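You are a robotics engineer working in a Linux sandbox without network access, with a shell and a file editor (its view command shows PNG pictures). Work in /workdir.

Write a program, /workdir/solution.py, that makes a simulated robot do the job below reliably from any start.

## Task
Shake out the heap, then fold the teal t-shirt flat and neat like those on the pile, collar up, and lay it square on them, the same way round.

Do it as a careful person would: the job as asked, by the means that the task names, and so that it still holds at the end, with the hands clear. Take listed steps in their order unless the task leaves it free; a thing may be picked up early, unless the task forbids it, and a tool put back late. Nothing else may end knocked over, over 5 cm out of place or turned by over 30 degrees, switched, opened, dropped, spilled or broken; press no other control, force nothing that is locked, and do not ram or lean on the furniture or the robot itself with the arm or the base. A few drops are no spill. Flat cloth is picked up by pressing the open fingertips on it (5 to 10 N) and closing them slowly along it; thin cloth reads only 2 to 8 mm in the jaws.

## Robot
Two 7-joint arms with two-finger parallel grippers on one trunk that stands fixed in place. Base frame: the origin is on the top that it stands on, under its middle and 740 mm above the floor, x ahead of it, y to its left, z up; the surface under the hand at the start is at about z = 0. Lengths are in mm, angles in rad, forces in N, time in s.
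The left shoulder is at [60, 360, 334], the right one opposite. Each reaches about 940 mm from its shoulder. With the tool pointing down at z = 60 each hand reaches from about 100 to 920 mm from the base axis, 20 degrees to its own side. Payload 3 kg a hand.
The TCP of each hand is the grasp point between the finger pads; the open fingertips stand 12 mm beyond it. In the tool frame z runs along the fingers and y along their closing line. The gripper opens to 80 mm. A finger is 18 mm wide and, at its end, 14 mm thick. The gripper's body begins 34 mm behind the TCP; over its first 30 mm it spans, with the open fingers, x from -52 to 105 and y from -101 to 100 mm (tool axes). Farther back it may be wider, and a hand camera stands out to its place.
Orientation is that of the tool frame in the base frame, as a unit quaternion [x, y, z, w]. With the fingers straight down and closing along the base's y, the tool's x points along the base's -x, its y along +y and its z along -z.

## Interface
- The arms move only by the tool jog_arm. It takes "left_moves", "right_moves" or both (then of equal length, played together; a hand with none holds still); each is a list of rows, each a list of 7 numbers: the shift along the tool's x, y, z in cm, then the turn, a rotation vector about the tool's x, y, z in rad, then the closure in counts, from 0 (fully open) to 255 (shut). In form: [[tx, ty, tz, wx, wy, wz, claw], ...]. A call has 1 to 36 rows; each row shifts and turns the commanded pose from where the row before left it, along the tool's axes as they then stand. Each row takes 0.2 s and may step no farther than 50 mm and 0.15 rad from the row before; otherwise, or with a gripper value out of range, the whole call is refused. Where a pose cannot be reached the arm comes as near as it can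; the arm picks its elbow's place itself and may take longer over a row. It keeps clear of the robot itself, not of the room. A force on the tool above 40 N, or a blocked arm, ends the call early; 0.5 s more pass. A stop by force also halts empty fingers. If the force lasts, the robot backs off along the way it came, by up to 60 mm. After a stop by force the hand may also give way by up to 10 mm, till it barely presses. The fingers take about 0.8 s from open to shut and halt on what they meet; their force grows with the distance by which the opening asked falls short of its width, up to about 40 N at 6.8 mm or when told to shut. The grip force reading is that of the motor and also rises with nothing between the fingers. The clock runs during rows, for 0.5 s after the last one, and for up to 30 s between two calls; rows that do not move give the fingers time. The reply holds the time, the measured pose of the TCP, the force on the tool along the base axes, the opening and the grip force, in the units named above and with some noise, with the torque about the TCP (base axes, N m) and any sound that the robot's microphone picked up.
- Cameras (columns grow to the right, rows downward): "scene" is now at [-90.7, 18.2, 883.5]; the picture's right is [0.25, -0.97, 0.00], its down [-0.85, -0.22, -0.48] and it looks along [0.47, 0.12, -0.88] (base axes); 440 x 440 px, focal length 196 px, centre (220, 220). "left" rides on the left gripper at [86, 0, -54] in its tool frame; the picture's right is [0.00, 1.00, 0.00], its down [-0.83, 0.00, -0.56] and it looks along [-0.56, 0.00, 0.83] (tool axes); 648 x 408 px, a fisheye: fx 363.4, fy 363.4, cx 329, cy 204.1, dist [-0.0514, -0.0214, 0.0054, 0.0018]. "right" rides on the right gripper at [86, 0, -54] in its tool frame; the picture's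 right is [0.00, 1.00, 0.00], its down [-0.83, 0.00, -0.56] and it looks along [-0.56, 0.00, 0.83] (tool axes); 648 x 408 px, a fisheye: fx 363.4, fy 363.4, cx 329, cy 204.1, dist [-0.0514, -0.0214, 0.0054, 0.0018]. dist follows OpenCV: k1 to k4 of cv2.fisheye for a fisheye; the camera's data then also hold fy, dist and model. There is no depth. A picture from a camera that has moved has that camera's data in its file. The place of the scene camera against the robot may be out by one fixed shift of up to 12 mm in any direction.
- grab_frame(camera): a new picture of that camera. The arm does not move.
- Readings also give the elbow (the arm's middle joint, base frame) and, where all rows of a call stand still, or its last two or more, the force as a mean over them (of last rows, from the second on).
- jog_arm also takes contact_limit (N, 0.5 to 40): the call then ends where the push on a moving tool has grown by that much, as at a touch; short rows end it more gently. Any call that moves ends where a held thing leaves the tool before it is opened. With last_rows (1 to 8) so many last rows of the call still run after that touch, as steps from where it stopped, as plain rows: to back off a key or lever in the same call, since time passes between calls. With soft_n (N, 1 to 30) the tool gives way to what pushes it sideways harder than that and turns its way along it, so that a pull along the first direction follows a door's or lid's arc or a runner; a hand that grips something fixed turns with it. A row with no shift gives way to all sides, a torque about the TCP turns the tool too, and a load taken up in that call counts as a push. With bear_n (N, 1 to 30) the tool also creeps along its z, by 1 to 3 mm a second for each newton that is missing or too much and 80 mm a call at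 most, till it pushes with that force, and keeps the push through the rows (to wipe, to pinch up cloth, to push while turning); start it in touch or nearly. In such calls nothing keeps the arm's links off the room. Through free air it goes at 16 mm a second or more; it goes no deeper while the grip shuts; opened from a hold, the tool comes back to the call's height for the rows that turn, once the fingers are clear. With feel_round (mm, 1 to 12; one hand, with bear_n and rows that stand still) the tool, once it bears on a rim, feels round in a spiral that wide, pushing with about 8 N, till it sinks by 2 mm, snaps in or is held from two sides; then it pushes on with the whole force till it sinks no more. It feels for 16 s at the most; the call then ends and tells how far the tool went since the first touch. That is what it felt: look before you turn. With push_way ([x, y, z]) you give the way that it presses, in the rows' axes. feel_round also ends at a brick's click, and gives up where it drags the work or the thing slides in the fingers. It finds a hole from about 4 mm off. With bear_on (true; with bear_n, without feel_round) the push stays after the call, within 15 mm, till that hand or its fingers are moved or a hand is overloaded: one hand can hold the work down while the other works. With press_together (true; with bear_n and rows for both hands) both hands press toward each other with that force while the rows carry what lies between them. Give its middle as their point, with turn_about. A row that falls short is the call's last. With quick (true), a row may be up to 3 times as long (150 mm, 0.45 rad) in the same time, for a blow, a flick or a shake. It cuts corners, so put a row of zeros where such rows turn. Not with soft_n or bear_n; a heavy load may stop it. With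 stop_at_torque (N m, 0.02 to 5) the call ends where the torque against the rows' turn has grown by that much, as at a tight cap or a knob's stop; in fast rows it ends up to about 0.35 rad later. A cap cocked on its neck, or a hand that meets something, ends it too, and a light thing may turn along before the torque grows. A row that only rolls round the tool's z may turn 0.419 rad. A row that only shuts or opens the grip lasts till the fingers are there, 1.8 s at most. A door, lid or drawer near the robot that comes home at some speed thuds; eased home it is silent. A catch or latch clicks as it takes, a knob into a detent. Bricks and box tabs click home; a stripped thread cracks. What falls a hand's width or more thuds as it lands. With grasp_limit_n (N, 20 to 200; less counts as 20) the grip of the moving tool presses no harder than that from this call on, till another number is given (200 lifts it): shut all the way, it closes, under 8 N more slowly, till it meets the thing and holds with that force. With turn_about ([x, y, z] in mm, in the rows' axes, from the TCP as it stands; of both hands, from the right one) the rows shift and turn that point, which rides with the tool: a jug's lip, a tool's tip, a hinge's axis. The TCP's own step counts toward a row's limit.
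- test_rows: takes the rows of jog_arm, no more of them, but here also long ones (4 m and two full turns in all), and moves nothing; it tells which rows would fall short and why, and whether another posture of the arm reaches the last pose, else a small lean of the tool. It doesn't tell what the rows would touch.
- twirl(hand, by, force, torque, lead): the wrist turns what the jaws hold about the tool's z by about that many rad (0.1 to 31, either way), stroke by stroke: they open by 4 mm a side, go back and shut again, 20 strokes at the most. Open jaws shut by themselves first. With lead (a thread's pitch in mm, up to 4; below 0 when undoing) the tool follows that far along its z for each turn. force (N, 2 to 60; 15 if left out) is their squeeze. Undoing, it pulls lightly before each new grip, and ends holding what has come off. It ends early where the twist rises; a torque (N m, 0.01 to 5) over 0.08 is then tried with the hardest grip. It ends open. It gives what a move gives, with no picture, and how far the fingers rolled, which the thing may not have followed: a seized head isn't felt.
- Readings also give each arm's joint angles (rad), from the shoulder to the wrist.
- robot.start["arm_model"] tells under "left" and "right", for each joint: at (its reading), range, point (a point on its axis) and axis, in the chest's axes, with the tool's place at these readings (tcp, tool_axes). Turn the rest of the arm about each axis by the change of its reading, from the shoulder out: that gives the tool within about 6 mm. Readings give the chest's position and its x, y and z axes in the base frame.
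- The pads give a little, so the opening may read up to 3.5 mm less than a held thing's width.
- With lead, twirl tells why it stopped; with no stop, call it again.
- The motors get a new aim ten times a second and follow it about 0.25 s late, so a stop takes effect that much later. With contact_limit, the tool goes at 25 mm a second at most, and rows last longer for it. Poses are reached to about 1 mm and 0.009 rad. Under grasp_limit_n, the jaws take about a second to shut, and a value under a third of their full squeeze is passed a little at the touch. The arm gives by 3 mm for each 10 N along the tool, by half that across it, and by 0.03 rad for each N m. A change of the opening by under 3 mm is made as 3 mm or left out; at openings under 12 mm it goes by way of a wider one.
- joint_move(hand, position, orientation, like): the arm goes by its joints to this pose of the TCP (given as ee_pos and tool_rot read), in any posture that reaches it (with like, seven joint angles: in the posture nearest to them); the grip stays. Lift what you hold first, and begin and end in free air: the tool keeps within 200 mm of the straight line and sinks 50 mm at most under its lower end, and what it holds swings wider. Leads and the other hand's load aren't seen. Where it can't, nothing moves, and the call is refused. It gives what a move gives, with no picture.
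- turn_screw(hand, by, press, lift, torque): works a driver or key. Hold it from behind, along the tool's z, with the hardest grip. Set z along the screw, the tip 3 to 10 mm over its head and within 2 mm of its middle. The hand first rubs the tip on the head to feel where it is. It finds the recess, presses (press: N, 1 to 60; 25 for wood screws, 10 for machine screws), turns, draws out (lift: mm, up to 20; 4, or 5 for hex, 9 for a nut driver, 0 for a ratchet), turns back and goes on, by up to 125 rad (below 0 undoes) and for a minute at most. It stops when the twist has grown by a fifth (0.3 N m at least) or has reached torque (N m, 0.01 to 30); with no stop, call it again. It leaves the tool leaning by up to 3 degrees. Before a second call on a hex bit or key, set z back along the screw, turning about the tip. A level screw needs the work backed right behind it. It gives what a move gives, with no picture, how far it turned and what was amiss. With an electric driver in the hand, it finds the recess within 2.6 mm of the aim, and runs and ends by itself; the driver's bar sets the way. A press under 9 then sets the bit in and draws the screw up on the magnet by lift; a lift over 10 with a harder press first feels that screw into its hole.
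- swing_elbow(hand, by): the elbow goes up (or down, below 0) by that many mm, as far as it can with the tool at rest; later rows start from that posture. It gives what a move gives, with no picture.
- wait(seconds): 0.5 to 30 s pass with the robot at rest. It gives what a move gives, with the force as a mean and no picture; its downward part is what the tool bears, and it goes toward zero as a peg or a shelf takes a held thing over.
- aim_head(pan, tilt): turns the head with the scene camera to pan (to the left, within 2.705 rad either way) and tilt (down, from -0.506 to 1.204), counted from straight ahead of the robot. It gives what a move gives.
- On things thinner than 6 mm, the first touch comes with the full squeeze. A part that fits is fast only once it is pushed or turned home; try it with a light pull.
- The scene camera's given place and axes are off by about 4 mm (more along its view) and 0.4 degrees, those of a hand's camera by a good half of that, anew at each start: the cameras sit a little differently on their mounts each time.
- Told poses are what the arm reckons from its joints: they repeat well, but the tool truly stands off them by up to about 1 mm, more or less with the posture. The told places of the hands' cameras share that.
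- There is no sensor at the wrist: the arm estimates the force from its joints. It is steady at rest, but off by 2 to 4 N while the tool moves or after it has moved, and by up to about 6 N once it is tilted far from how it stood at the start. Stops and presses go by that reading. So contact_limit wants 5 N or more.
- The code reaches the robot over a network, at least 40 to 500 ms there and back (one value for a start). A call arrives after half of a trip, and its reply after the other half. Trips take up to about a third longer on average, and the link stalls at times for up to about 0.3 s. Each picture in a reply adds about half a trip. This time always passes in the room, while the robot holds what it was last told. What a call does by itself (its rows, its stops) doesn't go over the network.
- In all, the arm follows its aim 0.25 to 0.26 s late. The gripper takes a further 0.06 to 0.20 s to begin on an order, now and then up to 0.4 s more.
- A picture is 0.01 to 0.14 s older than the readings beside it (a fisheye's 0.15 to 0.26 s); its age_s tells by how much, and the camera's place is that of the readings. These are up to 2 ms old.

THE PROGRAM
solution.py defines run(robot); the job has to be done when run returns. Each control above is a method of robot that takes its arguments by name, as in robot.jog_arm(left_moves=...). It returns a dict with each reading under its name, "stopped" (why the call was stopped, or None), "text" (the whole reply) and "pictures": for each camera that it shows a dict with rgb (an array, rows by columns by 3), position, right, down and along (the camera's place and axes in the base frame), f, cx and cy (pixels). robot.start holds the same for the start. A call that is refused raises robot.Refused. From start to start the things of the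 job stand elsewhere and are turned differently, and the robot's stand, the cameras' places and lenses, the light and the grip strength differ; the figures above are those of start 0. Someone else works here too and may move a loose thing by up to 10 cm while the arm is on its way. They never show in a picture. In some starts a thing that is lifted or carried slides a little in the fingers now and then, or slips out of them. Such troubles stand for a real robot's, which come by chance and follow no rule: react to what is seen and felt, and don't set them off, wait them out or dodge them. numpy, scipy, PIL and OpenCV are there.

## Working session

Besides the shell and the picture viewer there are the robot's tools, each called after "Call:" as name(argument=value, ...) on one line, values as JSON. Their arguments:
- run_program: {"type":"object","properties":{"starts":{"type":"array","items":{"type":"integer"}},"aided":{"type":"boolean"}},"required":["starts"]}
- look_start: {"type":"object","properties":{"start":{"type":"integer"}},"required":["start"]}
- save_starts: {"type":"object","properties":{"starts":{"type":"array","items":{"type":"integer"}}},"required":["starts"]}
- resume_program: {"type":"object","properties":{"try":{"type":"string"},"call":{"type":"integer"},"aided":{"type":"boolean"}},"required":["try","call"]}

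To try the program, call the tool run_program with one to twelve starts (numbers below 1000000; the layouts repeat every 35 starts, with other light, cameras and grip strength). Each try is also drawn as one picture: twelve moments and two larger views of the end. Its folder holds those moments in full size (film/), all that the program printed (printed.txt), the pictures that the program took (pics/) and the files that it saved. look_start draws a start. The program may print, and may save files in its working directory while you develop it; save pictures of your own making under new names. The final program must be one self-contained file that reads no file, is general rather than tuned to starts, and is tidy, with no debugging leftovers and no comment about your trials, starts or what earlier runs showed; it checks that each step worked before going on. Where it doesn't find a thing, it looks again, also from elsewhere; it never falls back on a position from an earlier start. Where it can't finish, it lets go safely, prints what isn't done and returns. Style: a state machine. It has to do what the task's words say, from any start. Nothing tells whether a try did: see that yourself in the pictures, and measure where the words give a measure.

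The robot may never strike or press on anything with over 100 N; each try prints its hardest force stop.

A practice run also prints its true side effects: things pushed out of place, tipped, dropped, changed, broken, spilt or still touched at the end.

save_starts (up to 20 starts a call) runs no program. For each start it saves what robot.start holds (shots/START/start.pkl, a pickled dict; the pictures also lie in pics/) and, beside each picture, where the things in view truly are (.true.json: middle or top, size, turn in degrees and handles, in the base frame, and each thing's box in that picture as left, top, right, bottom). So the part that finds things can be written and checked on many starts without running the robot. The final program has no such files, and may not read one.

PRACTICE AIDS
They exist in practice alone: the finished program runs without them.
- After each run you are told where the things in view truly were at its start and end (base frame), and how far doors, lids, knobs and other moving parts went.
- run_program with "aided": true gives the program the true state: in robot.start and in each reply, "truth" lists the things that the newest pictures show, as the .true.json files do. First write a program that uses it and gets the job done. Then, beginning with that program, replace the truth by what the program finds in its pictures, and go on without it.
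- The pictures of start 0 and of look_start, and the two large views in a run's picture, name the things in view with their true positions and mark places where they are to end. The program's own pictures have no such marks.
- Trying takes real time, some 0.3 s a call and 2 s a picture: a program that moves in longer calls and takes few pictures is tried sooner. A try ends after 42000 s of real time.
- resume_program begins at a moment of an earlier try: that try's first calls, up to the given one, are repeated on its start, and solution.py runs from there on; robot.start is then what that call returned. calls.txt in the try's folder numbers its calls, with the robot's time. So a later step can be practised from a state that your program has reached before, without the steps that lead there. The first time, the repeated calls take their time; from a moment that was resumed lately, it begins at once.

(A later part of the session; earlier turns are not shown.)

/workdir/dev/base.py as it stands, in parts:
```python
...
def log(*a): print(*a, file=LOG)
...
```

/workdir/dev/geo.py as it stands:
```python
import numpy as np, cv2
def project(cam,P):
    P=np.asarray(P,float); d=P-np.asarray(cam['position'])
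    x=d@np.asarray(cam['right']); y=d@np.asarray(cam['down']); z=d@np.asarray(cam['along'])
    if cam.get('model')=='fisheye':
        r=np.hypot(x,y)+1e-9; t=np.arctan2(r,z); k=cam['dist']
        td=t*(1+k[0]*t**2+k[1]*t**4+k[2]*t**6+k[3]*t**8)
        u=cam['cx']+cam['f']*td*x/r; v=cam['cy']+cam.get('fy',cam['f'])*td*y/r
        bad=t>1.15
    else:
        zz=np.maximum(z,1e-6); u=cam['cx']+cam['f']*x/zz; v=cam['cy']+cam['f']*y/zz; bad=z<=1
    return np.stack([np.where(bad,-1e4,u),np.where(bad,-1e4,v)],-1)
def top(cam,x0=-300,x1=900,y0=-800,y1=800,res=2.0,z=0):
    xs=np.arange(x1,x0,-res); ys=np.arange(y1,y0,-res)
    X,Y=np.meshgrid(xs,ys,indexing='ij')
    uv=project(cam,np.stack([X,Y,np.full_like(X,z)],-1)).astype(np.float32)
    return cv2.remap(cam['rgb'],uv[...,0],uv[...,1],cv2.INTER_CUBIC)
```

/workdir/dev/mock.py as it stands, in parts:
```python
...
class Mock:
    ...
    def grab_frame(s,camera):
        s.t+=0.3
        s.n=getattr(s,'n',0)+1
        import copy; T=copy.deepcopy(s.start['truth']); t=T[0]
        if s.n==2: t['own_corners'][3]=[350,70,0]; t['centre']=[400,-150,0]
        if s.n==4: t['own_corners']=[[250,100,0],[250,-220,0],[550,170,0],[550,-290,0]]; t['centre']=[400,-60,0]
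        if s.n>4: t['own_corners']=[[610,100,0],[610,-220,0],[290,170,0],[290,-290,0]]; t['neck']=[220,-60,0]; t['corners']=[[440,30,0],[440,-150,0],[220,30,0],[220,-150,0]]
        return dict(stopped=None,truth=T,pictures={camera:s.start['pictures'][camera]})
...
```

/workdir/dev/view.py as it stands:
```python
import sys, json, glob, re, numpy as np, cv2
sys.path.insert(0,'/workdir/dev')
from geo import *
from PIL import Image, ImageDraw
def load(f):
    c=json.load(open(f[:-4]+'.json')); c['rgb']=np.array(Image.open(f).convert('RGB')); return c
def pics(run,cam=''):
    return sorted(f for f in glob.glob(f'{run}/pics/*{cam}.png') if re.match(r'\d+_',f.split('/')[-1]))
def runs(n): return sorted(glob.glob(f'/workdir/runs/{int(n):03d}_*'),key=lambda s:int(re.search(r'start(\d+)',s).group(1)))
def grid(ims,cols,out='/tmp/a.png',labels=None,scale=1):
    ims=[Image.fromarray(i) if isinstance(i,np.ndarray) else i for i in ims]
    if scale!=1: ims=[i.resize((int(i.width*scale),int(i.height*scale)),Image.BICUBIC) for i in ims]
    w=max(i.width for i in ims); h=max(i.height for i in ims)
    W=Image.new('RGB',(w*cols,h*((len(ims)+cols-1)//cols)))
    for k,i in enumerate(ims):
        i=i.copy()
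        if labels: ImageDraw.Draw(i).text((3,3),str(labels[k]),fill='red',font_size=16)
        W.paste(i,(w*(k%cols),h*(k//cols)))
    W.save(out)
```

Call:
run_program(starts=[0,3,5,7,14,15,16,17,19,23,25,34], aided=true)

```text
start 0: the program crashed; ended at 75 s after 29 calls; force stops 0; side effects: none; picture: runs/007_start0/film.png
truly, at the start (base frame, mm): teal t-shirt middle [414.0, 112.0, 32.0], its own corners (two of the hem, then the upper outer ends) [[488.0, 140.0, 1.0], [422.0, 111.0, 1.0], [337.0, 191.0, 1.0], [489.0, 55.0, 1.0]], the middle of its top edge [327.0, 108.0, 5.0], 21% lying open; folded teal t-shirt middle [520.0, 489.0, 40.0], turned 100.0 degrees; folded teal t-shirt middle [509.0, 477.0, 19.0], turned 98.0 degrees; shirt board middle [528.0, 486.0, 5.0], turned 99.0 degrees
truly, at the end (base frame, mm): teal t-shirt middle [447.0, -75.0, 6.0], its own corners (two of the hem, then the upper outer ends) [[226.0, 64.0, 5.0], [247.0, -242.0, 10.0], [553.0, -281.0, 8.0], [557.0, 163.0, 8.0]], the middle of its top edge [496.0, -60.0, 2.0], 79% lying open; folded teal t-shirt middle [520.0, 489.0, 40.0], turned 100.0 degrees; folded teal t-shirt middle [509.0, 477.0, 19.0], turned 98.0 degrees; shirt board middle [528.0, 486.0, 5.0], turned 99.0 degrees
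Traceback (most recent call last):
  File "solution.py", line 149, in run
    a.play(paths)
    ~~~~~~^^^^^^^
  File "solution.py", line 38, in play
    self.last = self.robot.jog_arm(**{h + "_moves": r for h, r in rows.items()}, **kw)
                ~~~~~~~~~~~~~~~~~~^^^^^^^^^^^^^^^^^^^^^^^^^^^^^^^^^^^^^^^^^^^^^^^^^^^^
Refused: row 1 steps farther than a row can; nothing moved

start 3: the program crashed; ended at 65 s after 29 calls; force stops 1, the hardest at 55 N; side effects: none; picture: runs/007_start3/film.png
truly, at the start (base frame, mm): teal t-shirt middle [411.0, -26.0, 32.0], its own corners (two of the hem, then the upper outer ends) [[489.0, -45.0, 1.0], [417.0, -32.0, 1.0], [392.0, 83.0, 1.0], [442.0, -116.0, 1.0]], the middle of its top edge [338.0, 20.0, 5.0], 21% lying open; folded teal t-shirt middle [458.0, 379.0, 40.0], turned 83.0 degrees; folded teal t-shirt middle [448.0, 382.0, 19.0], turned 81.0 degrees; shirt board middle [465.0, 373.0, 5.0], turned 82.0 degrees
truly, at the end (base frame, mm): teal t-shirt middle [195.0, -106.0, 17.0], its own corners (two of the hem, then the upper outer ends) [[176.0, 4.0, 2.0], [207.0, -262.0, 1.0], [232.0, -309.0, 11.0], [168.0, 134.0, 1.0]], the middle of its top edge [281.0, -85.0, 2.0], 36% lying open; folded teal t-shirt middle [448.0, 382.0, 19.0], turned 81.0 degrees; folded teal t-shirt middle [458.0, 379.0, 40.0], turned 83.0 degrees; shirt board middle [465.0, 373.0, 5.0], turned 82.0 degrees
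Traceback (most recent call last):
  File "solution.py", line 149, in run
    a.play(paths)
    ~~~~~~^^^^^^^
  File "solution.py", line 38, in play
    self.last = self.robot.jog_arm(**{h + "_moves": r for h, r in rows.items()}, **kw)
                ~~~~~~~~~~~~~~~~~~^^^^^^^^^^^^^^^^^^^^^^^^^^^^^^^^^^^^^^^^^^^^^^^^^^^^
Refused: row 1 steps farther than a row can; nothing moved

start 5: the program crashed; ended at 65 s after 29 calls; force stops 1, the hardest at 42 N; side effects: none; picture: runs/007_start5/film.png
truly, at the start (base frame, mm): teal t-shirt middle [373.0, 26.0, 32.0], its own corners (two of the hem, then the upper outer ends) [[449.0, 3.0, 1.0], [378.0, 20.0, 1.0], [360.0, 136.0, 1.0], [398.0, -65.0, 1.0]], the middle of its top edge [302.0, 76.0, 5.0], 21% lying open; folded teal t-shirt middle [435.0, 383.0, 40.0], turned 103.0 degrees; folded teal t-shirt middle [424.0, 371.0, 19.0], turned 100.0 degrees; shirt board middle [442.0, 380.0, 5.0], turned 102.0 degrees
truly, at the end (base frame, mm): teal t-shirt middle [200.0, -105.0, 18.0], its own corners (two of the hem, then the upper outer ends) [[189.0, 20.0, 1.0], [180.0, -246.0, 1.0], [219.0, -319.0, 3.0], [197.0, 132.0, 3.0]], the middle of its top edge [300.0, -93.0, 2.0], 38% lying open; folded teal t-shirt middle [435.0, 383.0, 40.0], turned 103.0 degrees; folded teal t-shirt middle [424.0, 371.0, 19.0], turned 100.0 degrees; shirt board middle [442.0, 380.0, 5.0], turned 102.0 degrees
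Traceback (most recent call last):
  File "solution.py", line 149, in run
    a.play(paths)
    ~~~~~~^^^^^^^
  File "solution.py", line 38, in play
    self.last = self.robot.jog_arm(**{h + "_moves": r for h, r in rows.items()}, **kw)
                ~~~~~~~~~~~~~~~~~~^^^^^^^^^^^^^^^^^^^^^^^^^^^^^^^^^^^^^^^^^^^^^^^^^^^^
Refused: row 1 steps farther than a row can; nothing moved

start 7: the program crashed; ended at 90 s after 36 calls; force stops 2, the hardest at 56 N; side effects: none; picture: runs/007_start7/film.png
truly, at the start (base frame, mm): teal t-shirt middle [463.0, 22.0, 32.0], its own corners (two of the hem, then the upper outer ends) [[540.0, 39.0, 1.0], [470.0, 20.0, 1.0], [398.0, 112.0, 1.0], [529.0, -45.0, 1.0]], the middle of its top edge [376.0, 31.0, 5.0], 20% lying open; folded teal t-shirt middle [508.0, 458.0, 40.0], turned 75.0 degrees; folded teal t-shirt middle [498.0, 458.0, 19.0], turned 72.0 degrees; shirt board middle [513.0, 452.0, 5.0], turned 74.0 degrees
truly, at the end (base frame, mm): teal t-shirt middle [421.0, -29.0, 6.0], its own corners (two of the hem, then the upper outer ends) [[647.0, 85.0, 4.0], [641.0, -69.0, 19.0], [324.0, -34.0, 18.0], [309.0, 105.0, 1.0]], the middle of its top edge [225.0, -55.0, 2.0], 69% lying open; folded teal t-shirt middle [508.0, 458.0, 40.0], turned 75.0 degrees; folded teal t-shirt middle [498.0, 458.0, 19.0], turned 72.0 degrees; shirt board middle [513.0, 452.0, 5.0], turned 74.0 degrees
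Traceback (most recent call last):
  File "solution.py", line 149, in run
    a.play(paths)
    ~~~~~~^^^^^^^
  File "solution.py", line 38, in play
    self.last = self.robot.jog_arm(**{h + "_moves": r for h, r in rows.items()}, **kw)
                ~~~~~~~~~~~~~~~~~~^^^^^^^^^^^^^^^^^^^^^^^^^^^^^^^^^^^^^^^^^^^^^^^^^^^^
Refused: row 1 steps farther than a row can; nothing moved

start 14: the program crashed; ended at 137 s after 43 calls; force stops 0; side effects: none; picture: runs/007_start14/film.png
truly, at the start (base frame, mm): teal t-shirt middle [539.0, 118.0, 32.0], its own corners (two of the hem, then the upper outer ends) [[613.0, 90.0, 1.0], [543.0, 112.0, 1.0], [533.0, 228.0, 1.0], [557.0, 25.0, 1.0]], the middle of its top edge [471.0, 172.0, 5.0], 20% lying open; folded teal t-shirt middle [527.0, 481.0, 40.0], turned 90.0 degrees; folded teal t-shirt middle [517.0, 477.0, 19.0], turned 88.0 degrees; shirt board middle [534.0, 476.0, 5.0], turned 89.0 degrees
truly, at the end (base frame, mm): teal t-shirt middle [427.0, -85.0, 12.0], its own corners (two of the hem, then the upper outer ends) [[215.0, -87.0, 18.0], [233.0, -115.0, 22.0], [530.0, -75.0, 40.0], [553.0, -118.0, 21.0]], the middle of its top edge [565.0, -62.0, 2.0], 39% lying open
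Traceback (most recent call last):
  File "solution.py", line 162, in run
    a.play({hh: [(at(q + way * (D - (D - 8 * t / np.pi) * np.cos(t)), 18 + 16 * t / np.pi + 0.7 * D * np.sin(t)), a.rot(hh), 255) for t in np.linspace(0, np.pi, 14)[1:]] for hh, q in g.items()})
    ~~~~~~^^^^^^^^^^^^^^^^^^^^^^^^^^^^^^^^^^^^^^^^^^^^^^^^^^^^^^^^^^^^^^^^^^^^^^^^^^^^^^^^^^^^^^^^^^^^^^^^^^^^^^^^^^^^^^^^^^^^^^^^^^^^^^^^^^^^^^^^^^^^^^^^^^^^^^^^^^^^^^^^^^^^^^^^^^^^^^^^^^^^^^^^
  File "solution.py", line 38, in play
    self.last = self.robot.jog_arm(**{h + "_moves": r for h, r in rows.items()}, **kw)
                ~~~~~~~~~~~~~~~~~~^^^^^^^^^^^^^^^^^^^^^^^^^^^^^^^^^^^^^^^^^^^^^^^^^^^^
Refused: row 1 steps farther than a row can; nothing moved

start 15: the program crashed; ended at 73 s after 29 calls; force stops 0; side effects: none; picture: runs/007_start15/film.png
truly, at the start (base frame, mm): teal t-shirt middle [405.0, 55.0, 32.0], its own corners (two of the hem, then the upper outer ends) [[476.0, 91.0, 1.0], [413.0, 55.0, 1.0], [320.0, 126.0, 1.0], [486.0, 7.0, 1.0]], the middle of its top edge [319.0, 42.0, 5.0], 20% lying open; folded teal t-shirt middle [428.0, 483.0, 40.0], turned 101.0 degrees; folded teal t-shirt middle [417.0, 471.0, 19.0], turned 99.0 degrees; shirt board middle [436.0, 479.0, 5.0], turned 100.0 degrees
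truly, at the end (base frame, mm): teal t-shirt middle [201.0, -8.0, 17.0], its own corners (two of the hem, then the upper outer ends) [[193.0, 66.0, 2.0], [193.0, -181.0, 2.0], [245.0, -216.0, 6.0], [214.0, 235.0, 3.0]], the middle of its top edge [293.0, 23.0, 2.0], 38% lying open; folded teal t-shirt middle [428.0, 483.0, 40.0], turned 101.0 degrees; folded teal t-shirt middle [417.0, 471.0, 19.0], turned 99.0 degrees; shirt board middle [436.0, 479.0, 5.0], turned 100.0 degrees
Traceback (most recent call last):
  File "solution.py", line 149, in run
    a.play(paths)
    ~~~~~~^^^^^^^
  File "solution.py", line 38, in play
    self.last = self.robot.jog_arm(**{h + "_moves": r for h, r in rows.items()}, **kw)
                ~~~~~~~~~~~~~~~~~~^^^^^^^^^^^^^^^^^^^^^^^^^^^^^^^^^^^^^^^^^^^^^^^^^^^^
Refused: row 1 steps farther than a row can; nothing moved

start 16: the program ran to its end; ended at 167 s after 61 calls; force stops 0; side effects: none; picture: runs/007_start16/film.png
truly, at the start (base frame, mm): teal t-shirt middle [454.0, -10.0, 32.0], its own corners (two of the hem, then the upper outer ends) [[533.0, -20.0, 1.0], [460.0, -14.0, 1.0], [424.0, 97.0, 1.0], [494.0, -95.0, 1.0]], the middle of its top edge [376.0, 28.0, 5.0], 21% lying open; folded teal t-shirt middle [501.0, 433.0, 40.0], turned 86.0 degrees; folded teal t-shirt middle [491.0, 433.0, 19.0], turned 84.0 degrees; shirt board middle [508.0, 427.0, 5.0], turned 85.0 degrees
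truly, at the end (base frame, mm): teal t-shirt middle [450.0, -56.0, 14.0], its own corners (two of the hem, then the upper outer ends) [[249.0, -54.0, 19.0], [243.0, -114.0, 15.0], [532.0, -5.0, 46.0], [565.0, -48.0, 28.0]], the middle of its top edge [559.0, -53.0, 6.0], 41% lying open; folded teal t-shirt middle [501.0, 433.0, 40.0], turned 86.0 degrees; folded teal t-shirt middle [491.0, 433.0, 19.0], turned 84.0 degrees; shirt board middle [508.0, 427.0, 5.0], turned 85.0 degrees

start 17: the program crashed; ended at 106 s after 36 calls; force stops 0; side effects: none; picture: runs/007_start17/film.png
truly, at the start (base frame, mm): teal t-shirt middle [504.0, 124.0, 32.0], its own corners (two of the hem, then the upper outer ends) [[582.0, 140.0, 1.0], [511.0, 122.0, 1.0], [442.0, 215.0, 1.0], [569.0, 56.0, 1.0]], the middle of its top edge [418.0, 135.0, 5.0], 21% lying open; folded teal t-shirt middle [547.0, 508.0, 40.0], turned 94.0 degrees; folded teal t-shirt middle [535.0, 501.0, 19.0], turned 91.0 degrees; shirt board middle [554.0, 503.0, 5.0], turned 92.0 degrees
truly, at the end (base frame, mm): teal t-shirt middle [415.0, -50.0, 7.0], its own corners (two of the hem, then the upper outer ends) [[634.0, 80.0, 4.0], [635.0, -63.0, 21.0], [323.0, -93.0, 10.0], [325.0, 102.0, 1.0]], the middle of its top edge [224.0, -98.0, 2.0], 66% lying open; folded teal t-shirt middle [535.0, 501.0, 19.0], turned 91.0 degrees; shirt board middle [554.0, 503.0, 5.0], turned 92.0 degrees; folded teal t-shirt middle [547.0, 508.0, 40.0], turned 94.0 degrees
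Traceback (most recent call last):
  File "solution.py", line 149, in run
    a.play(paths)
    ~~~~~~^^^^^^^
  File "solution.py", line 38, in play
    self.last = self.robot.jog_arm(**{h + "_moves": r for h, r in rows.items()}, **kw)
                ~~~~~~~~~~~~~~~~~~^^^^^^^^^^^^^^^^^^^^^^^^^^^^^^^^^^^^^^^^^^^^^^^^^^^^
Refused: row 1 steps farther than a row can; nothing moved

start 19: the program ran to its end; ended at 166 s after 61 calls; force stops 0; side effects: none; picture: runs/007_start19/film.png
truly, at the start (base frame, mm): teal t-shirt middle [377.0, 191.0, 32.0], its own corners (two of the hem, then the upper outer ends) [[455.0, 175.0, 1.0], [382.0, 185.0, 1.0], [354.0, 299.0, 1.0], [411.0, 102.0, 1.0]], the middle of its top edge [301.0, 234.0, 5.0], 20% lying open; folded teal t-shirt middle [474.0, 510.0, 40.0], turned 93.0 degrees; folded teal t-shirt middle [464.0, 505.0, 19.0], turned 90.0 degrees; shirt board middle [482.0, 505.0, 5.0], turned 92.0 degrees
truly, at the end (base frame, mm): teal t-shirt middle [343.0, -123.0, 17.0], its own corners (two of the hem, then the upper outer ends) [[225.0, -61.0, 10.0], [241.0, -125.0, 8.0], [227.0, -107.0, 20.0], [387.0, -168.0, 50.0]], the middle of its top edge [377.0, -214.0, 7.0], 34% lying open; folded teal t-shirt middle [474.0, 510.0, 40.0], turned 93.0 degrees; folded teal t-shirt middle [464.0, 505.0, 19.0], turned 90.0 degrees; shirt board middle [482.0, 505.0, 5.0], turned 92.0 degrees

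start 23: the program crashed; ended at 68 s after 29 calls; force stops 0; side effects: none; picture: runs/007_start23/film.png
truly, at the start (base frame, mm): teal t-shirt middle [363.0, 94.0, 32.0], its own corners (two of the hem, then the upper outer ends) [[441.0, 109.0, 1.0], [370.0, 92.0, 1.0], [302.0, 186.0, 1.0], [427.0, 25.0, 1.0]], the middle of its top edge [277.0, 106.0, 5.0], 21% lying open; folded teal t-shirt middle [475.0, 467.0, 40.0], turned 104.0 degrees; folded teal t-shirt middle [465.0, 454.0, 19.0], turned 102.0 degrees; shirt board middle [483.0, 464.0, 5.0], turned 103.0 degrees
truly, at the end (base frame, mm): teal t-shirt middle [197.0, -71.0, 17.0], its own corners (two of the hem, then the upper outer ends) [[177.0, 41.0, 1.0], [194.0, -237.0, 2.0], [232.0, -279.0, 3.0], [187.0, 181.0, 3.0]], the middle of its top edge [281.0, -51.0, 2.0], 36% lying open; folded teal t-shirt middle [475.0, 467.0, 40.0], turned 104.0 degrees; folded teal t-shirt middle [465.0, 454.0, 19.0], turned 102.0 degrees; shirt board middle [483.0, 464.0, 5.0], turned 103.0 degrees
Traceback (most recent call last):
  File "solution.py", line 149, in run
    a.play(paths)
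    ~~~~~~^^^^^^^
  File "solution.py", line 38, in play
    self.last = self.robot.jog_arm(**{h + "_moves": r for h, r in rows.items()}, **kw)
                ~~~~~~~~~~~~~~~~~~^^^^^^^^^^^^^^^^^^^^^^^^^^^^^^^^^^^^^^^^^^^^^^^^^^^^
Refused: row 1 steps farther than a row can; nothing moved

start 25: the program crashed; ended at 59 s after 29 calls; force stops 0; side effects: none; picture: runs/007_start25/film.png
truly, at the start (base frame, mm): teal t-shirt middle [524.0, 171.0, 32.0], its own corners (two of the hem, then the upper outer ends) [[603.0, 166.0, 1.0], [530.0, 167.0, 1.0], [487.0, 275.0, 1.0], [569.0, 88.0, 1.0]], the middle of its top edge [443.0, 204.0, 5.0], 21% lying open; folded teal t-shirt middle [505.0, 521.0, 40.0], turned 97.0 degrees; folded teal t-shirt middle [493.0, 512.0, 19.0], turned 94.0 degrees; shirt board middle [512.0, 517.0, 5.0], turned 96.0 degrees
truly, at the end (base frame, mm): teal t-shirt middle [197.0, -48.0, 14.0], its own corners (two of the hem, then the upper outer ends) [[201.0, 58.0, 1.0], [178.0, -228.0, 1.0], [221.0, -259.0, 11.0], [207.0, 194.0, 1.0]], the middle of its top edge [309.0, -34.0, 2.0], 44% lying open; folded teal t-shirt middle [493.0, 512.0, 19.0], turned 94.0 degrees; folded teal t-shirt middle [505.0, 521.0, 40.0], turned 97.0 degrees; shirt board middle [512.0, 517.0, 5.0], turned 96.0 degrees
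Traceback (most recent call last):
  File "solution.py", line 149, in run
    a.play(paths)
    ~~~~~~^^^^^^^
  File "solution.py", line 38, in play
    self.last = self.robot.jog_arm(**{h + "_moves": r for h, r in rows.items()}, **kw)
                ~~~~~~~~~~~~~~~~~~^^^^^^^^^^^^^^^^^^^^^^^^^^^^^^^^^^^^^^^^^^^^^^^^^^^^
Refused: row 1 steps farther than a row can; nothing moved

start 34: the program crashed; ended at 71 s after 29 calls; force stops 0; side effects: none; picture: runs/007_start34/film.png
truly, at the start (base frame, mm): teal t-shirt middle [414.0, -54.0, 32.0], its own corners (two of the hem, then the upper outer ends) [[489.0, -79.0, 1.0], [419.0, -59.0, 1.0], [405.0, 56.0, 1.0], [436.0, -145.0, 1.0]], the middle of its top edge [344.0, -1.0, 5.0], 20% lying open; folded teal t-shirt middle [443.0, 372.0, 40.0], turned 114.0 degrees; folded teal t-shirt middle [436.0, 365.0, 19.0], turned 111.0 degrees; shirt board middle [451.0, 370.0, 5.0], turned 113.0 degrees
truly, at the end (base frame, mm): teal t-shirt middle [414.0, -100.0, 5.0], its own corners (two of the hem, then the upper outer ends) [[637.0, 61.0, 3.0], [639.0, -252.0, 13.0], [318.0, -299.0, 1.0], [315.0, 100.0, 1.0]], the middle of its top edge [219.0, -101.0, 2.0], 92% lying open
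Traceback (most recent call last):
  File "solution.py", line 149, in run
    a.play(paths)
    ~~~~~~^^^^^^^
  File "solution.py", line 38, in play
    self.last = self.robot.jog_arm(**{h + "_moves": r for h, r in rows.items()}, **kw)
                ~~~~~~~~~~~~~~~~~~^^^^^^^^^^^^^^^^^^^^^^^^^^^^^^^^^^^^^^^^^^^^^^^^^^^^
Refused: row 1 steps farther than a row can; nothing moved
```

```bash
cd /workdir; python3 - <<'E'
import sys,ast,re; sys.path.insert(0,'dev')
from view import *
for r in [x for x in runs(7) if x.endswith(('t0','t7','t25'))]:
    print(r)
    for l in open(r+'/log.txt'):
        if l.startswith('SNAP'):
            d=ast.literal_eval(l[l.index('{'):]); print('  ',l[5:14],np.array(d['own_corners']).astype(int).tolist(),d['lies_open'])
        else: print(re.sub(r'\.\d+','',l.rstrip())[:230].replace(' ','',0).replace(', ',','))
E
```

```text
/workdir/runs/007_start0
  jog 8 real 2 t 4 None [('left',[400,520,400],[400,519,399],79,[0,-1,1]),('right',[337,191,250],[336,190,249],79,[0,1,0])]
  jog 6 real 13 t 6 None [('right',[343,185,16],[343,185,17],40,[1,-0,2])]
  jog 7 real 193 t 13 None [('right',[343,185,17],[344,185,16],3,[1,-0,7])]
    {'left_mean force': [0,-1,1],'right_mean force': [2,-0,6]}
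  jog 12 real 76 t 17 None [('right',[400,100,540],[397,100,535],3,[-0,0,-0])]
   lifted sc [[428, 68, 65], [350, 76, 219], [398, 100, 527], [330, 108, 77]] 0.1
  jog 15 real 108 t 22 None [('right',[400,-370,70],[401,-370,70],3,[-0,0,-0]),('left',[454,40,364],[454,41,365],79,[0,1,1])]
   laid left [[417, 7, 2], [326, -93, 21], [402, -370, 62], [324, 42, 9]] 0.37
  jog 9 real 66 t 25 None [('left',[326,34,16],[325,33,17],40,[0,-0,3])]
  jog 7 real 84 t 28 None [('left',[326,34,17],[326,33,16],3,[-1,-1,8])]
    {'left_mean force': [-0,-1,6],'right_mean force': [-0,0,-0]}
  jog 10 real 43 t 31 None [('right',[200,-280,380],[199,-280,379],3,[0,2,-0]),('left',[200,160,380],[199,160,377],3,[0,-2,0])]
   both scen [[172, 60, 65], [175, -228, 75], [200, -280, 371], [207, 164, 367]] 0.22
  jog 12 real 67 t 36 None [('left',[550,150,25],[550,149,25],3,[-1,-0,0]),('right',[550,-270,25],[550,-270,26],3,[1,0,-0])]
  jog 1 real 20 t 38 None [('left',[550,150,26],[550,149,25],29,[-1,-0,0]),('right',[550,-270,26],[550,-270,25],30,[0,0,-1])]
    {'left_mean force': [-0,-0,0],'right_mean force': [0,0,-0]}
  jog 1 real 10 t 39 None [('left',[550,185,45],[549,185,44],29,[-0,-1,-0]),('right',[550,-305,45],[548,-304,44],30,[-1,1,1])]
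  jog 12 real 4 t 43 None [('right',[454,-60,474],[453,-60,473],79,[-1,-0,-0]),('left',[380,270,300],[379,269,299],79,[0,-1,-0])]
   spread ri [[226, 64, 5], [247, -242, 10], [553, -281, 8], [557, 163, 8]] 0.79
  jog 12 real 3 t 48 None [('left',[240,52,16],[240,51,100],35,[-0,-0,0]),('right',[259,-228,16],[272,-217,124],35,[0,-1,0])]
    {'right hand out of reach,approached as far as the arm can': 'row 10 (row 10: joint 4 at its end (1 is at the shoulder); short by 30 mm and 0 rad)'}
   RESYNC right 0
  jog 7 real 2 t 51 None [('left',[240,52,101],[239,52,87],0,[0,-1,0]),('right',[273,-218,124],[273,-217,115],0,[0,0,1])]
    {'left_mean force': [0,-0,-0],'right_mean force': [0,-0,1]}
  jog 11 real 2 t 55 None [('left',[235,81,480],[234,80,479],0,[0,-0,1]),('right',[235,-201,480],[235,-200,479],0,[0,0,0])]
    {'left_mean force': [-0,-0,1],'right_mean force': [-0,0,1]}
   hem scene [[226, 64, 5], [247, -242, 10], [553, -281, 8], [557, 163, 8]] 0.79
  jog 15 real 4 t 60 None [('left',[620,81,22],[620,81,22],0,[0,-0,0]),('right',[620,-201,22],[620,-199,22],0,[-0,-0,0])]
  jog 1 real 1 t 62 None [('left',[620,81,23],[620,81,22],30,[0,-0,0]),('right',[620,-199,22],[620,-199,22],30,[-0,-0,0])]
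    {'left_mean force': [0,-0,0],'right_mean force': [-0,-0,0]}
  jog 1 real 1 t 63 None [('left',[640,81,50],[640,80,50],30,[-0,-0,-0]),('right',[640,-201,50],[640,-200,50],30,[2,0,0])]
  jog 13 real 2 t 67 None [('right',[454,-60,474],[453,-60,474],79,[0,2,-1]),('left',[380,270,300],[381,269,299],79,[0,0,-0])]
   flat righ [[226, 64, 5], [247, -242, 10], [553, -281, 8], [557, 163, 8]] 0.79
  jog 12 real 3 t 72 None [('left',[545,148,16],[479,195,179],36,[-0,0,0]),('right',[245,56,16],[340,1,272],36,[0,0,-0])]
    {'right hand out of reach,approached as far as the arm can': 'row 6 (row 6: the arm would meet the other arm; short by 26 mm and 0 rad)'}
   RESYNC left 0
   RESYNC right 0
  jog 7 real 2 t 74 None [('left',[479,196,179],[479,196,170],0,[-0,-0,1]),('right',[341,2,272],[338,1,260],0,[0,0,-0])]
    {'left_mean force': [-0,-0,0],'right_mean force': [-0,-0,-0]}
/workdir/runs/007_start7
  jog 7 real 2 t 3 None [('left',[400,520,400],[401,519,399],80,[-0,0,0]),('right',[398,112,250],[398,110,250],80,[-1,-1,-0])]
  jog 6 real 13 t 5 None [('right',[403,106,16],[402,105,16],40,[1,-1,3])]
  jog 7 real 183 t 13 None [('right',[403,106,16],[404,105,15],3,[1,-1,6])]
    {'left_mean force': [-0,0,-0],'right_mean force': [1,-1,6]}
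  jog 12 real 74 t 16 None [('right',[400,100,540],[398,100,537],3,[0,-0,-0])]
   lifted sc [[418, 84, 68], [337, 84, 224], [399, 100, 531], [320, 113, 83]] 0.1
  jog 15 real 72 t 21 None [('right',[400,-370,70],[400,-369,71],3,[0,-0,0]),('left',[454,40,364],[453,41,365],80,[-0,-0,-0])]
   laid left [[407, 36, 2], [334, -90, 28], [402, -369, 65], [309, 41, 12]] 0.38
  jog 9 real 48 t 23 None [('left',[311,33,16],[310,33,16],40,[-0,0,3])]
  jog 7 real 151 t 30 None [('left',[310,33,17],[311,32,16],2,[0,-1,6])]
    {'left_mean force': [0,-0,6],'right_mean force': [0,-0,0]}
  jog 13 real 51 t 34 None [('right',[640,-280,380],[639,-279,379],3,[-0,3,-1]),('left',[640,160,380],[641,161,376],2,[-0,-2,-1])]
   both scen [[637, 67, 59], [639, -228, 77], [641, -280, 373], [639, 161, 368]] 0.19
  jog 12 real 77 t 39 None [('left',[290,150,25],[290,148,25],2,[-1,-1,0]),('right',[290,-270,25],[290,-270,25],3,[-0,-0,0])]
  jog 1 real 25 t 41 None [('left',[291,148,26],[290,148,25],29,[-1,-0,0]),('right',[290,-271,25],[289,-272,25],30,[-0,0,0])]
    {'left_mean force': [-1,-0,0],'right_mean force': [-0,-0,0]}
  jog 1 real 10 t 42 None [('left',[290,185,45],[290,185,44],29,[-0,-0,-1]),('right',[290,-305,45],[290,-304,44],30,[0,1,-0])]
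  jog 13 real 7 t 46 None [('right',[454,-60,474],[289,-304,58],30,[0,-0,-1]),('left',[380,270,300],[289,184,79],29,[-0,0,-1])]
    {'right hand out of reach,approached as far as the arm can': 'row 1 (row 1: joint 4 at its end (1 is at the shoulder); short by 22 mm and 0 rad)'}
   RESYNC right 0
   RESYNC left 0
   spread ri [[578, 67, 3], [555, -251, 2], [285, -283, 14], [285, 159, 4]] 0.7
  jog 16 real 7 t 50 None [('left',[567,52,16],[567,52,15],35,[-0,-1,-0]),('right',[546,-234,16],[546,-234,16],36,[0,-0,0])]
  jog 7 real 26 t 53 None [('left',[568,53,16],[568,52,14],3,[-1,-0,6]),('right',[546,-234,17],[546,-233,14],3,[-1,-0,8])]
    {'left_mean force': [-1,-0,6],'right_mean force': [-1,-0,6]}
  jog 16 real 43 t 56 None [('left',[235,83,480],[234,81,476],3,[0,-0,-0]),('right',[235,-203,480],[233,-204,476],3,[0,-0,-0])]
    {'left_mean force': [0,-0,-0],'right_mean force': [-0,-0,-0]}
   hem scene [[237, 96, 464], [234, -216, 464], [262, -242, 143], [250, 117, 133]] 0.12
  jog 15 real 46 t 61 None [('left',[620,83,22],[619,84,22],3,[-0,0,0]),('right',[620,-203,22],[621,-202,23],3,[-1,-0,0])]
  jog 1 real 7 t 62 None [('left',[620,85,22],[619,84,22],30,[-0,0,0]),('right',[621,-203,23],[621,-202,23],30,[-1,-0,-0])]
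    {'left_mean force': [-0,0,0],'right_mean force': [-1,-0,-0]}
  jog 1 real 8 t 63 None [('left',[640,83,50],[640,83,49],30,[-1,-0,-0]),('right',[640,-203,50],[640,-203,50],30,[-1,0,-2])]
  jog 14 real 3 t 67 None [('right',[454,-60,474],[452,-60,474],80,[0,-1,-1]),('left',[380,270,300],[380,268,300],80,[-0,-0,-0])]
   flat righ [[638, 99, 4], [636, -215, 2], [318, -268, 5], [302, 106, 1]] 0.94
  jog 14 real 7 t 73 None [('right',[332,-254,16],[333,-254,16],35,[-0,0,5]),('left',[618,-205,16],[618,-203,14],35,[1,0,0])]
  jog 7 real 37 t 76 None [('right',[334,-254,17],[334,-253,16],2,[-0,1,7]),('left',[619,-204,15],[620,-204,13],3,[0,1,7])]
    {'left_mean force': [0,0,6],'right_mean force': [-0,1,6]}
  jog 10 real 35 t 79 None [('right',[336,-32,26],[334,-32,23],2,[-0,-1,1]),('left',[620,-91,26],[618,-90,21],3,[-0,-0,0])]
  jog 1 real 13 t 80 None [('right',[334,-32,24],[335,-32,24],26,[-1,-0,1]),('left',[618,-90,21],[618,-90,20],25,[-0,-0,-0])]
    {'left_mean force': [-0,-0,-0],'right_mean force': [-1,-0,1]}
  jog 1 real 6 t 81 None [('right',[336,-14,49],[335,-14,49],26,[0,-1,-1]),('left',[618,-72,46],[617,-72,45],25,[-0,-1,-0])]
  jog 13 real 7 t 84 stopped in row 11 (left hand): the force on the tool passed its limit at 54 N (the readings are from after the stop); the commanded pose is now the measured one [('right',[454,-60,414],[405,-41,311],80,
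    {'stops so far': '1,the hardest at 54 N','stopped in row 11 (left hand)': 'the force on the tool passed its limit at 54 N (the readings are from after the stop); the commanded pose is now the measured one'}
   RESYNC right 0
   RESYNC left 0
   side1 rig [[647, 85, 4], [641, -69, 19], [324, -34, 18], [309, 105, 1]] 0.69
  jog 9 real 1 t 86 stopped in row 2 (left hand): the force on the tool passed its limit at 56 N (the readings are from after the stop) (hand on the other arm); the commanded pose is now the measured one [('left',[323,91,16],[
    {'right hand out of reach,approached as far as the arm can': 'row 2 (row 2: the arm would meet the other arm; short by 47 mm and 0 rad)','stops so far': '2,the hardest at 56 N','stopped in row 2 (left hand)': 'the force on
   RESYNC left 0
   RESYNC right 0
  jog 7 real 2 t 89 None [('left',[477,142,228],[476,141,212],0,[-1,-0,-0]),('right',[419,-34,294],[415,-34,277],0,[1,-0,0])]
    {'left_mean force': [-0,-1,-0],'right_mean force': [0,-0,0],'stops so far': '2,the hardest at 56 N'}
/workdir/runs/007_start25
  jog 9 real 2 t 3 None [('left',[400,520,400],[400,519,399],79,[-1,0,-0]),('right',[487,275,250],[486,275,250],79,[-0,-0,-0])]
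  jog 6 real 13 t 5 None [('right',[490,267,16],[491,267,17],40,[0,0,4])]
  jog 7 real 68 t 8 None [('right',[491,268,17],[491,267,17],3,[0,-1,6])]
    {'left_mean force': [-1,0,-0],'right_mean force': [-0,-0,7]}
  jog 13 real 64 t 11 None [('right',[400,100,540],[398,99,538],3,[-1,-2,0])]
   lifted sc [[364, 9, 66], [435, 35, 218], [396, 100, 522], [407, 124, 76]] 0.11
  jog 15 real 79 t 15 None [('right',[400,-370,70],[399,-370,70],3,[-2,-1,0]),('left',[454,40,364],[453,39,364],79,[0,1,-1])]
   laid left [[386, -11, 2], [443, -85, 1], [397, -370, 54], [384, 57, 9]] 0.37
  jog 8 real 54 t 18 None [('left',[384,49,16],[385,49,16],40,[-1,1,3])]
  jog 7 real 145 t 26 None [('left',[385,50,16],[385,48,14],2,[-2,-1,7])]
    {'left_mean force': [-2,-0,6],'right_mean force': [-2,-1,0]}
  jog 10 real 59 t 29 None [('right',[200,-280,380],[200,-279,380],3,[0,1,0]),('left',[200,160,380],[200,160,378],2,[-0,0,-0])]
   both scen [[189, 59, 49], [189, -232, 64], [198, -278, 364], [192, 160, 365]] 0.23
  jog 12 real 20 t 30 None [('left',[550,150,25],[200,159,320],2,[-1,0,0]),('right',[550,-270,25],[200,-279,324],3,[-1,0,1])]
    {'right hand out of reach,approached as far as the arm can': "row 2 (row 2: the arm would meet the robot's body; short by 5 mm and 0 rad)"}
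  jog 1 real 23 t 32 None [('left',[200,160,320],[200,160,320],29,[-0,0,0]),('right',[200,-280,325],[199,-279,324],29,[-1,0,1])]
    {'left_mean force': [-0,0,0],'right_mean force': [-1,0,1]}
  jog 10 real 1 t 34 None [('left',[550,185,45],[235,162,293],29,[-2,0,0]),('right',[550,-305,45],[204,-280,319],29,[-0,-2,1])]
    {'right hand out of reach,approached as far as the arm can': "row 1 (row 1: the arm would meet the robot's body; short by 38 mm and 0 rad)"}
  jog 9 real 2 t 36 None [('right',[454,-60,474],[455,-59,473],79,[2,-1,-0]),('left',[380,270,300],[380,270,300],79,[-1,-0,-0])]
   spread ri [[201, 58, 1], [178, -228, 1], [221, -259, 11], [207, 194, 1]] 0.44
  jog 13 real 3 t 40 None [('left',[213,44,16],[228,64,118],36,[-0,0,0]),('right',[192,-216,16],[236,-189,164],36,[0,1,2])]
    {'right hand out of reach,approached as far as the arm can': 'row 10 (row 10: joint 2,4 at its end (1 is at the shoulder); short by 39 mm and 0 rad)'}
   RESYNC left 0
   RESYNC right 0
  jog 7 real 1 t 42 None [('left',[228,65,118],[227,64,110],0,[-0,1,0]),('right',[236,-190,164],[236,-189,161],0,[-0,1,2])]
    {'left_mean force': [-0,0,1],'right_mean force': [-0,1,2]}
  jog 11 real 1 t 43 None [('left',[235,71,480],[227,64,120],0,[-0,1,0]),('right',[235,-191,480],[237,-187,151],0,[-0,0,2])]
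    {'right hand out of reach,approached as far as the arm can': 'row 1 (row 1: joint 2,4 at its end (1 is at the shoulder); short by 32 mm and 0 rad)'}
   hem scene [[201, 58, 1], [178, -228, 1], [221, -259, 11], [207, 194, 1]] 0.44
  jog 20 real 3 t 48 None [('left',[620,71,22],[619,71,22],0,[-1,0,0]),('right',[620,-191,22],[619,-192,19],0,[-0,-2,0])]
  jog 1 real 1 t 49 None [('left',[620,72,23],[619,71,22],30,[-1,1,0]),('right',[619,-192,20],[618,-192,19],30,[-0,-2,1])]
    {'left_mean force': [-1,1,0],'right_mean force': [-0,-2,1]}
  jog 1 real 1 t 50 None [('left',[640,71,50],[640,70,50],30,[-1,0,0]),('right',[640,-191,50],[639,-190,51],30,[-0,-1,-0])]
  jog 12 real 2 t 54 None [('right',[454,-60,474],[456,-57,473],79,[0,-1,2]),('left',[380,270,300],[380,269,299],79,[-1,0,-0])]
   flat righ [[201, 58, 1], [178, -228, 1], [221, -259, 11], [207, 194, 1]] 0.44
  jog 12 real 2 t 57 None [('left',[200,176,16],[260,211,161],36,[-13,14,-16]),('right',[221,56,16],[296,19,219],36,[11,-15,18])]
    {'left hand out of reach,approached as far as the arm can': 'row 7 (row 7: joint 2,4 at its end (1 is at the shoulder); short by 11 mm and 0 rad)'}
   RESYNC left 0
   RESYNC right 0
  jog 7 real 1 t 58 None [('left',[260,212,161],[262,200,153],18,[-13,28,-8]),('right',[297,19,220],[296,14,219],18,[11,-28,9])]
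    {'left_mean force': [-13,22,-7],'left hand out of reach,approached as far as the arm can': 'row 4 (row 4: joint 2,4 at its end (1 is at the shoulder); short by 0 mm and 0 rad)','right_mean force': [11,-22,9]}
   RESYNC left 0
```

```bash
cd /workdir; python3 - <<'E'
import sys; sys.path.insert(0,'dev')
from view import *
ims=[];lab=[]
for s in (7,17,34,14,16,19):
    r=f'runs/007_start{s}'
    P=pics(r,'right')[1:]
    print(s,[p[-13:] for p in P])
    for k in range(4):
        ims.append(top(load(P[k]),150,700,-350,230,1.5) if k<len(P) else np.zeros((10,10,3),np.uint8)); lab.append(f'{s}:{k}')
grid(ims[:12],4,labels=lab[:12]); grid(ims[12:],4,'/tmp/b.png',labels=lab[12:])
E
grep -h "out of reach\|stopped in" runs/007_*/log.txt | grep -o "(row [0-9]*: [^;]*\|stopped in row[^:]*: [^;]*" | sed 's/row [0-9]*//' | sort | uniq -c
```

```text
7 ['023_right.png', '035_right.png', '045_right.png']
17 ['024_right.png', '035_right.png', '046_right.png']
34 ['022_right.png', '034_right.png']
14 ['023_right.png', '036_right.png', '047_right.png', '056_right.png']
16 ['023_right.png', '035_right.png', '047_right.png', '057_right.png', '066_right.png']
19 ['022_right.png', '035_right.png', '045_right.png', '054_right.png', '064_right.png']
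      1 (: joint 1 at its end (1 is at the shoulder)
      2 (: joint 1, 2 at its end (1 is at the shoulder)
     14 (: joint 2, 4 at its end (1 is at the shoulder)
     10 (: joint 4 at its end (1 is at the shoulder)
      1 (: the arm is stretched
      3 (: the arm would meet the other arm
     17 (: the arm would meet the robot's body
      1 stopped in  (left hand)': 'the force on the tool passed its limit at 42 N (the readings are from after the stop)
      1 stopped in  (left hand)': 'the force on the tool passed its limit at 54 N (the readings are from after the stop)
      1 stopped in  (left hand)': 'the force on the tool passed its limit at 55 N (the readings are from after the stop) (hand on the other arm)
      1 stopped in  (left hand)': 'the force on the tool passed its limit at 56 N (the readings are from after the stop) (hand on the other arm)
      1 stopped in  (left hand): the force on the tool passed its limit at 42 N (the readings are from after the stop)
      1 stopped in  (left hand): the force on the tool passed its limit at 54 N (the readings are from after the stop)
      1 stopped in  (left hand): the force on the tool passed its limit at 55 N (the readings are from after the stop) (hand on the other arm)
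      1 stopped in  (left hand): the force on the tool passed its limit at 56 N (the readings are from after the stop) (hand on the other arm)
      1 stopped in  (right hand)': 'the arm was blocked
      1 stopped in  (right hand): the arm was blocked
```

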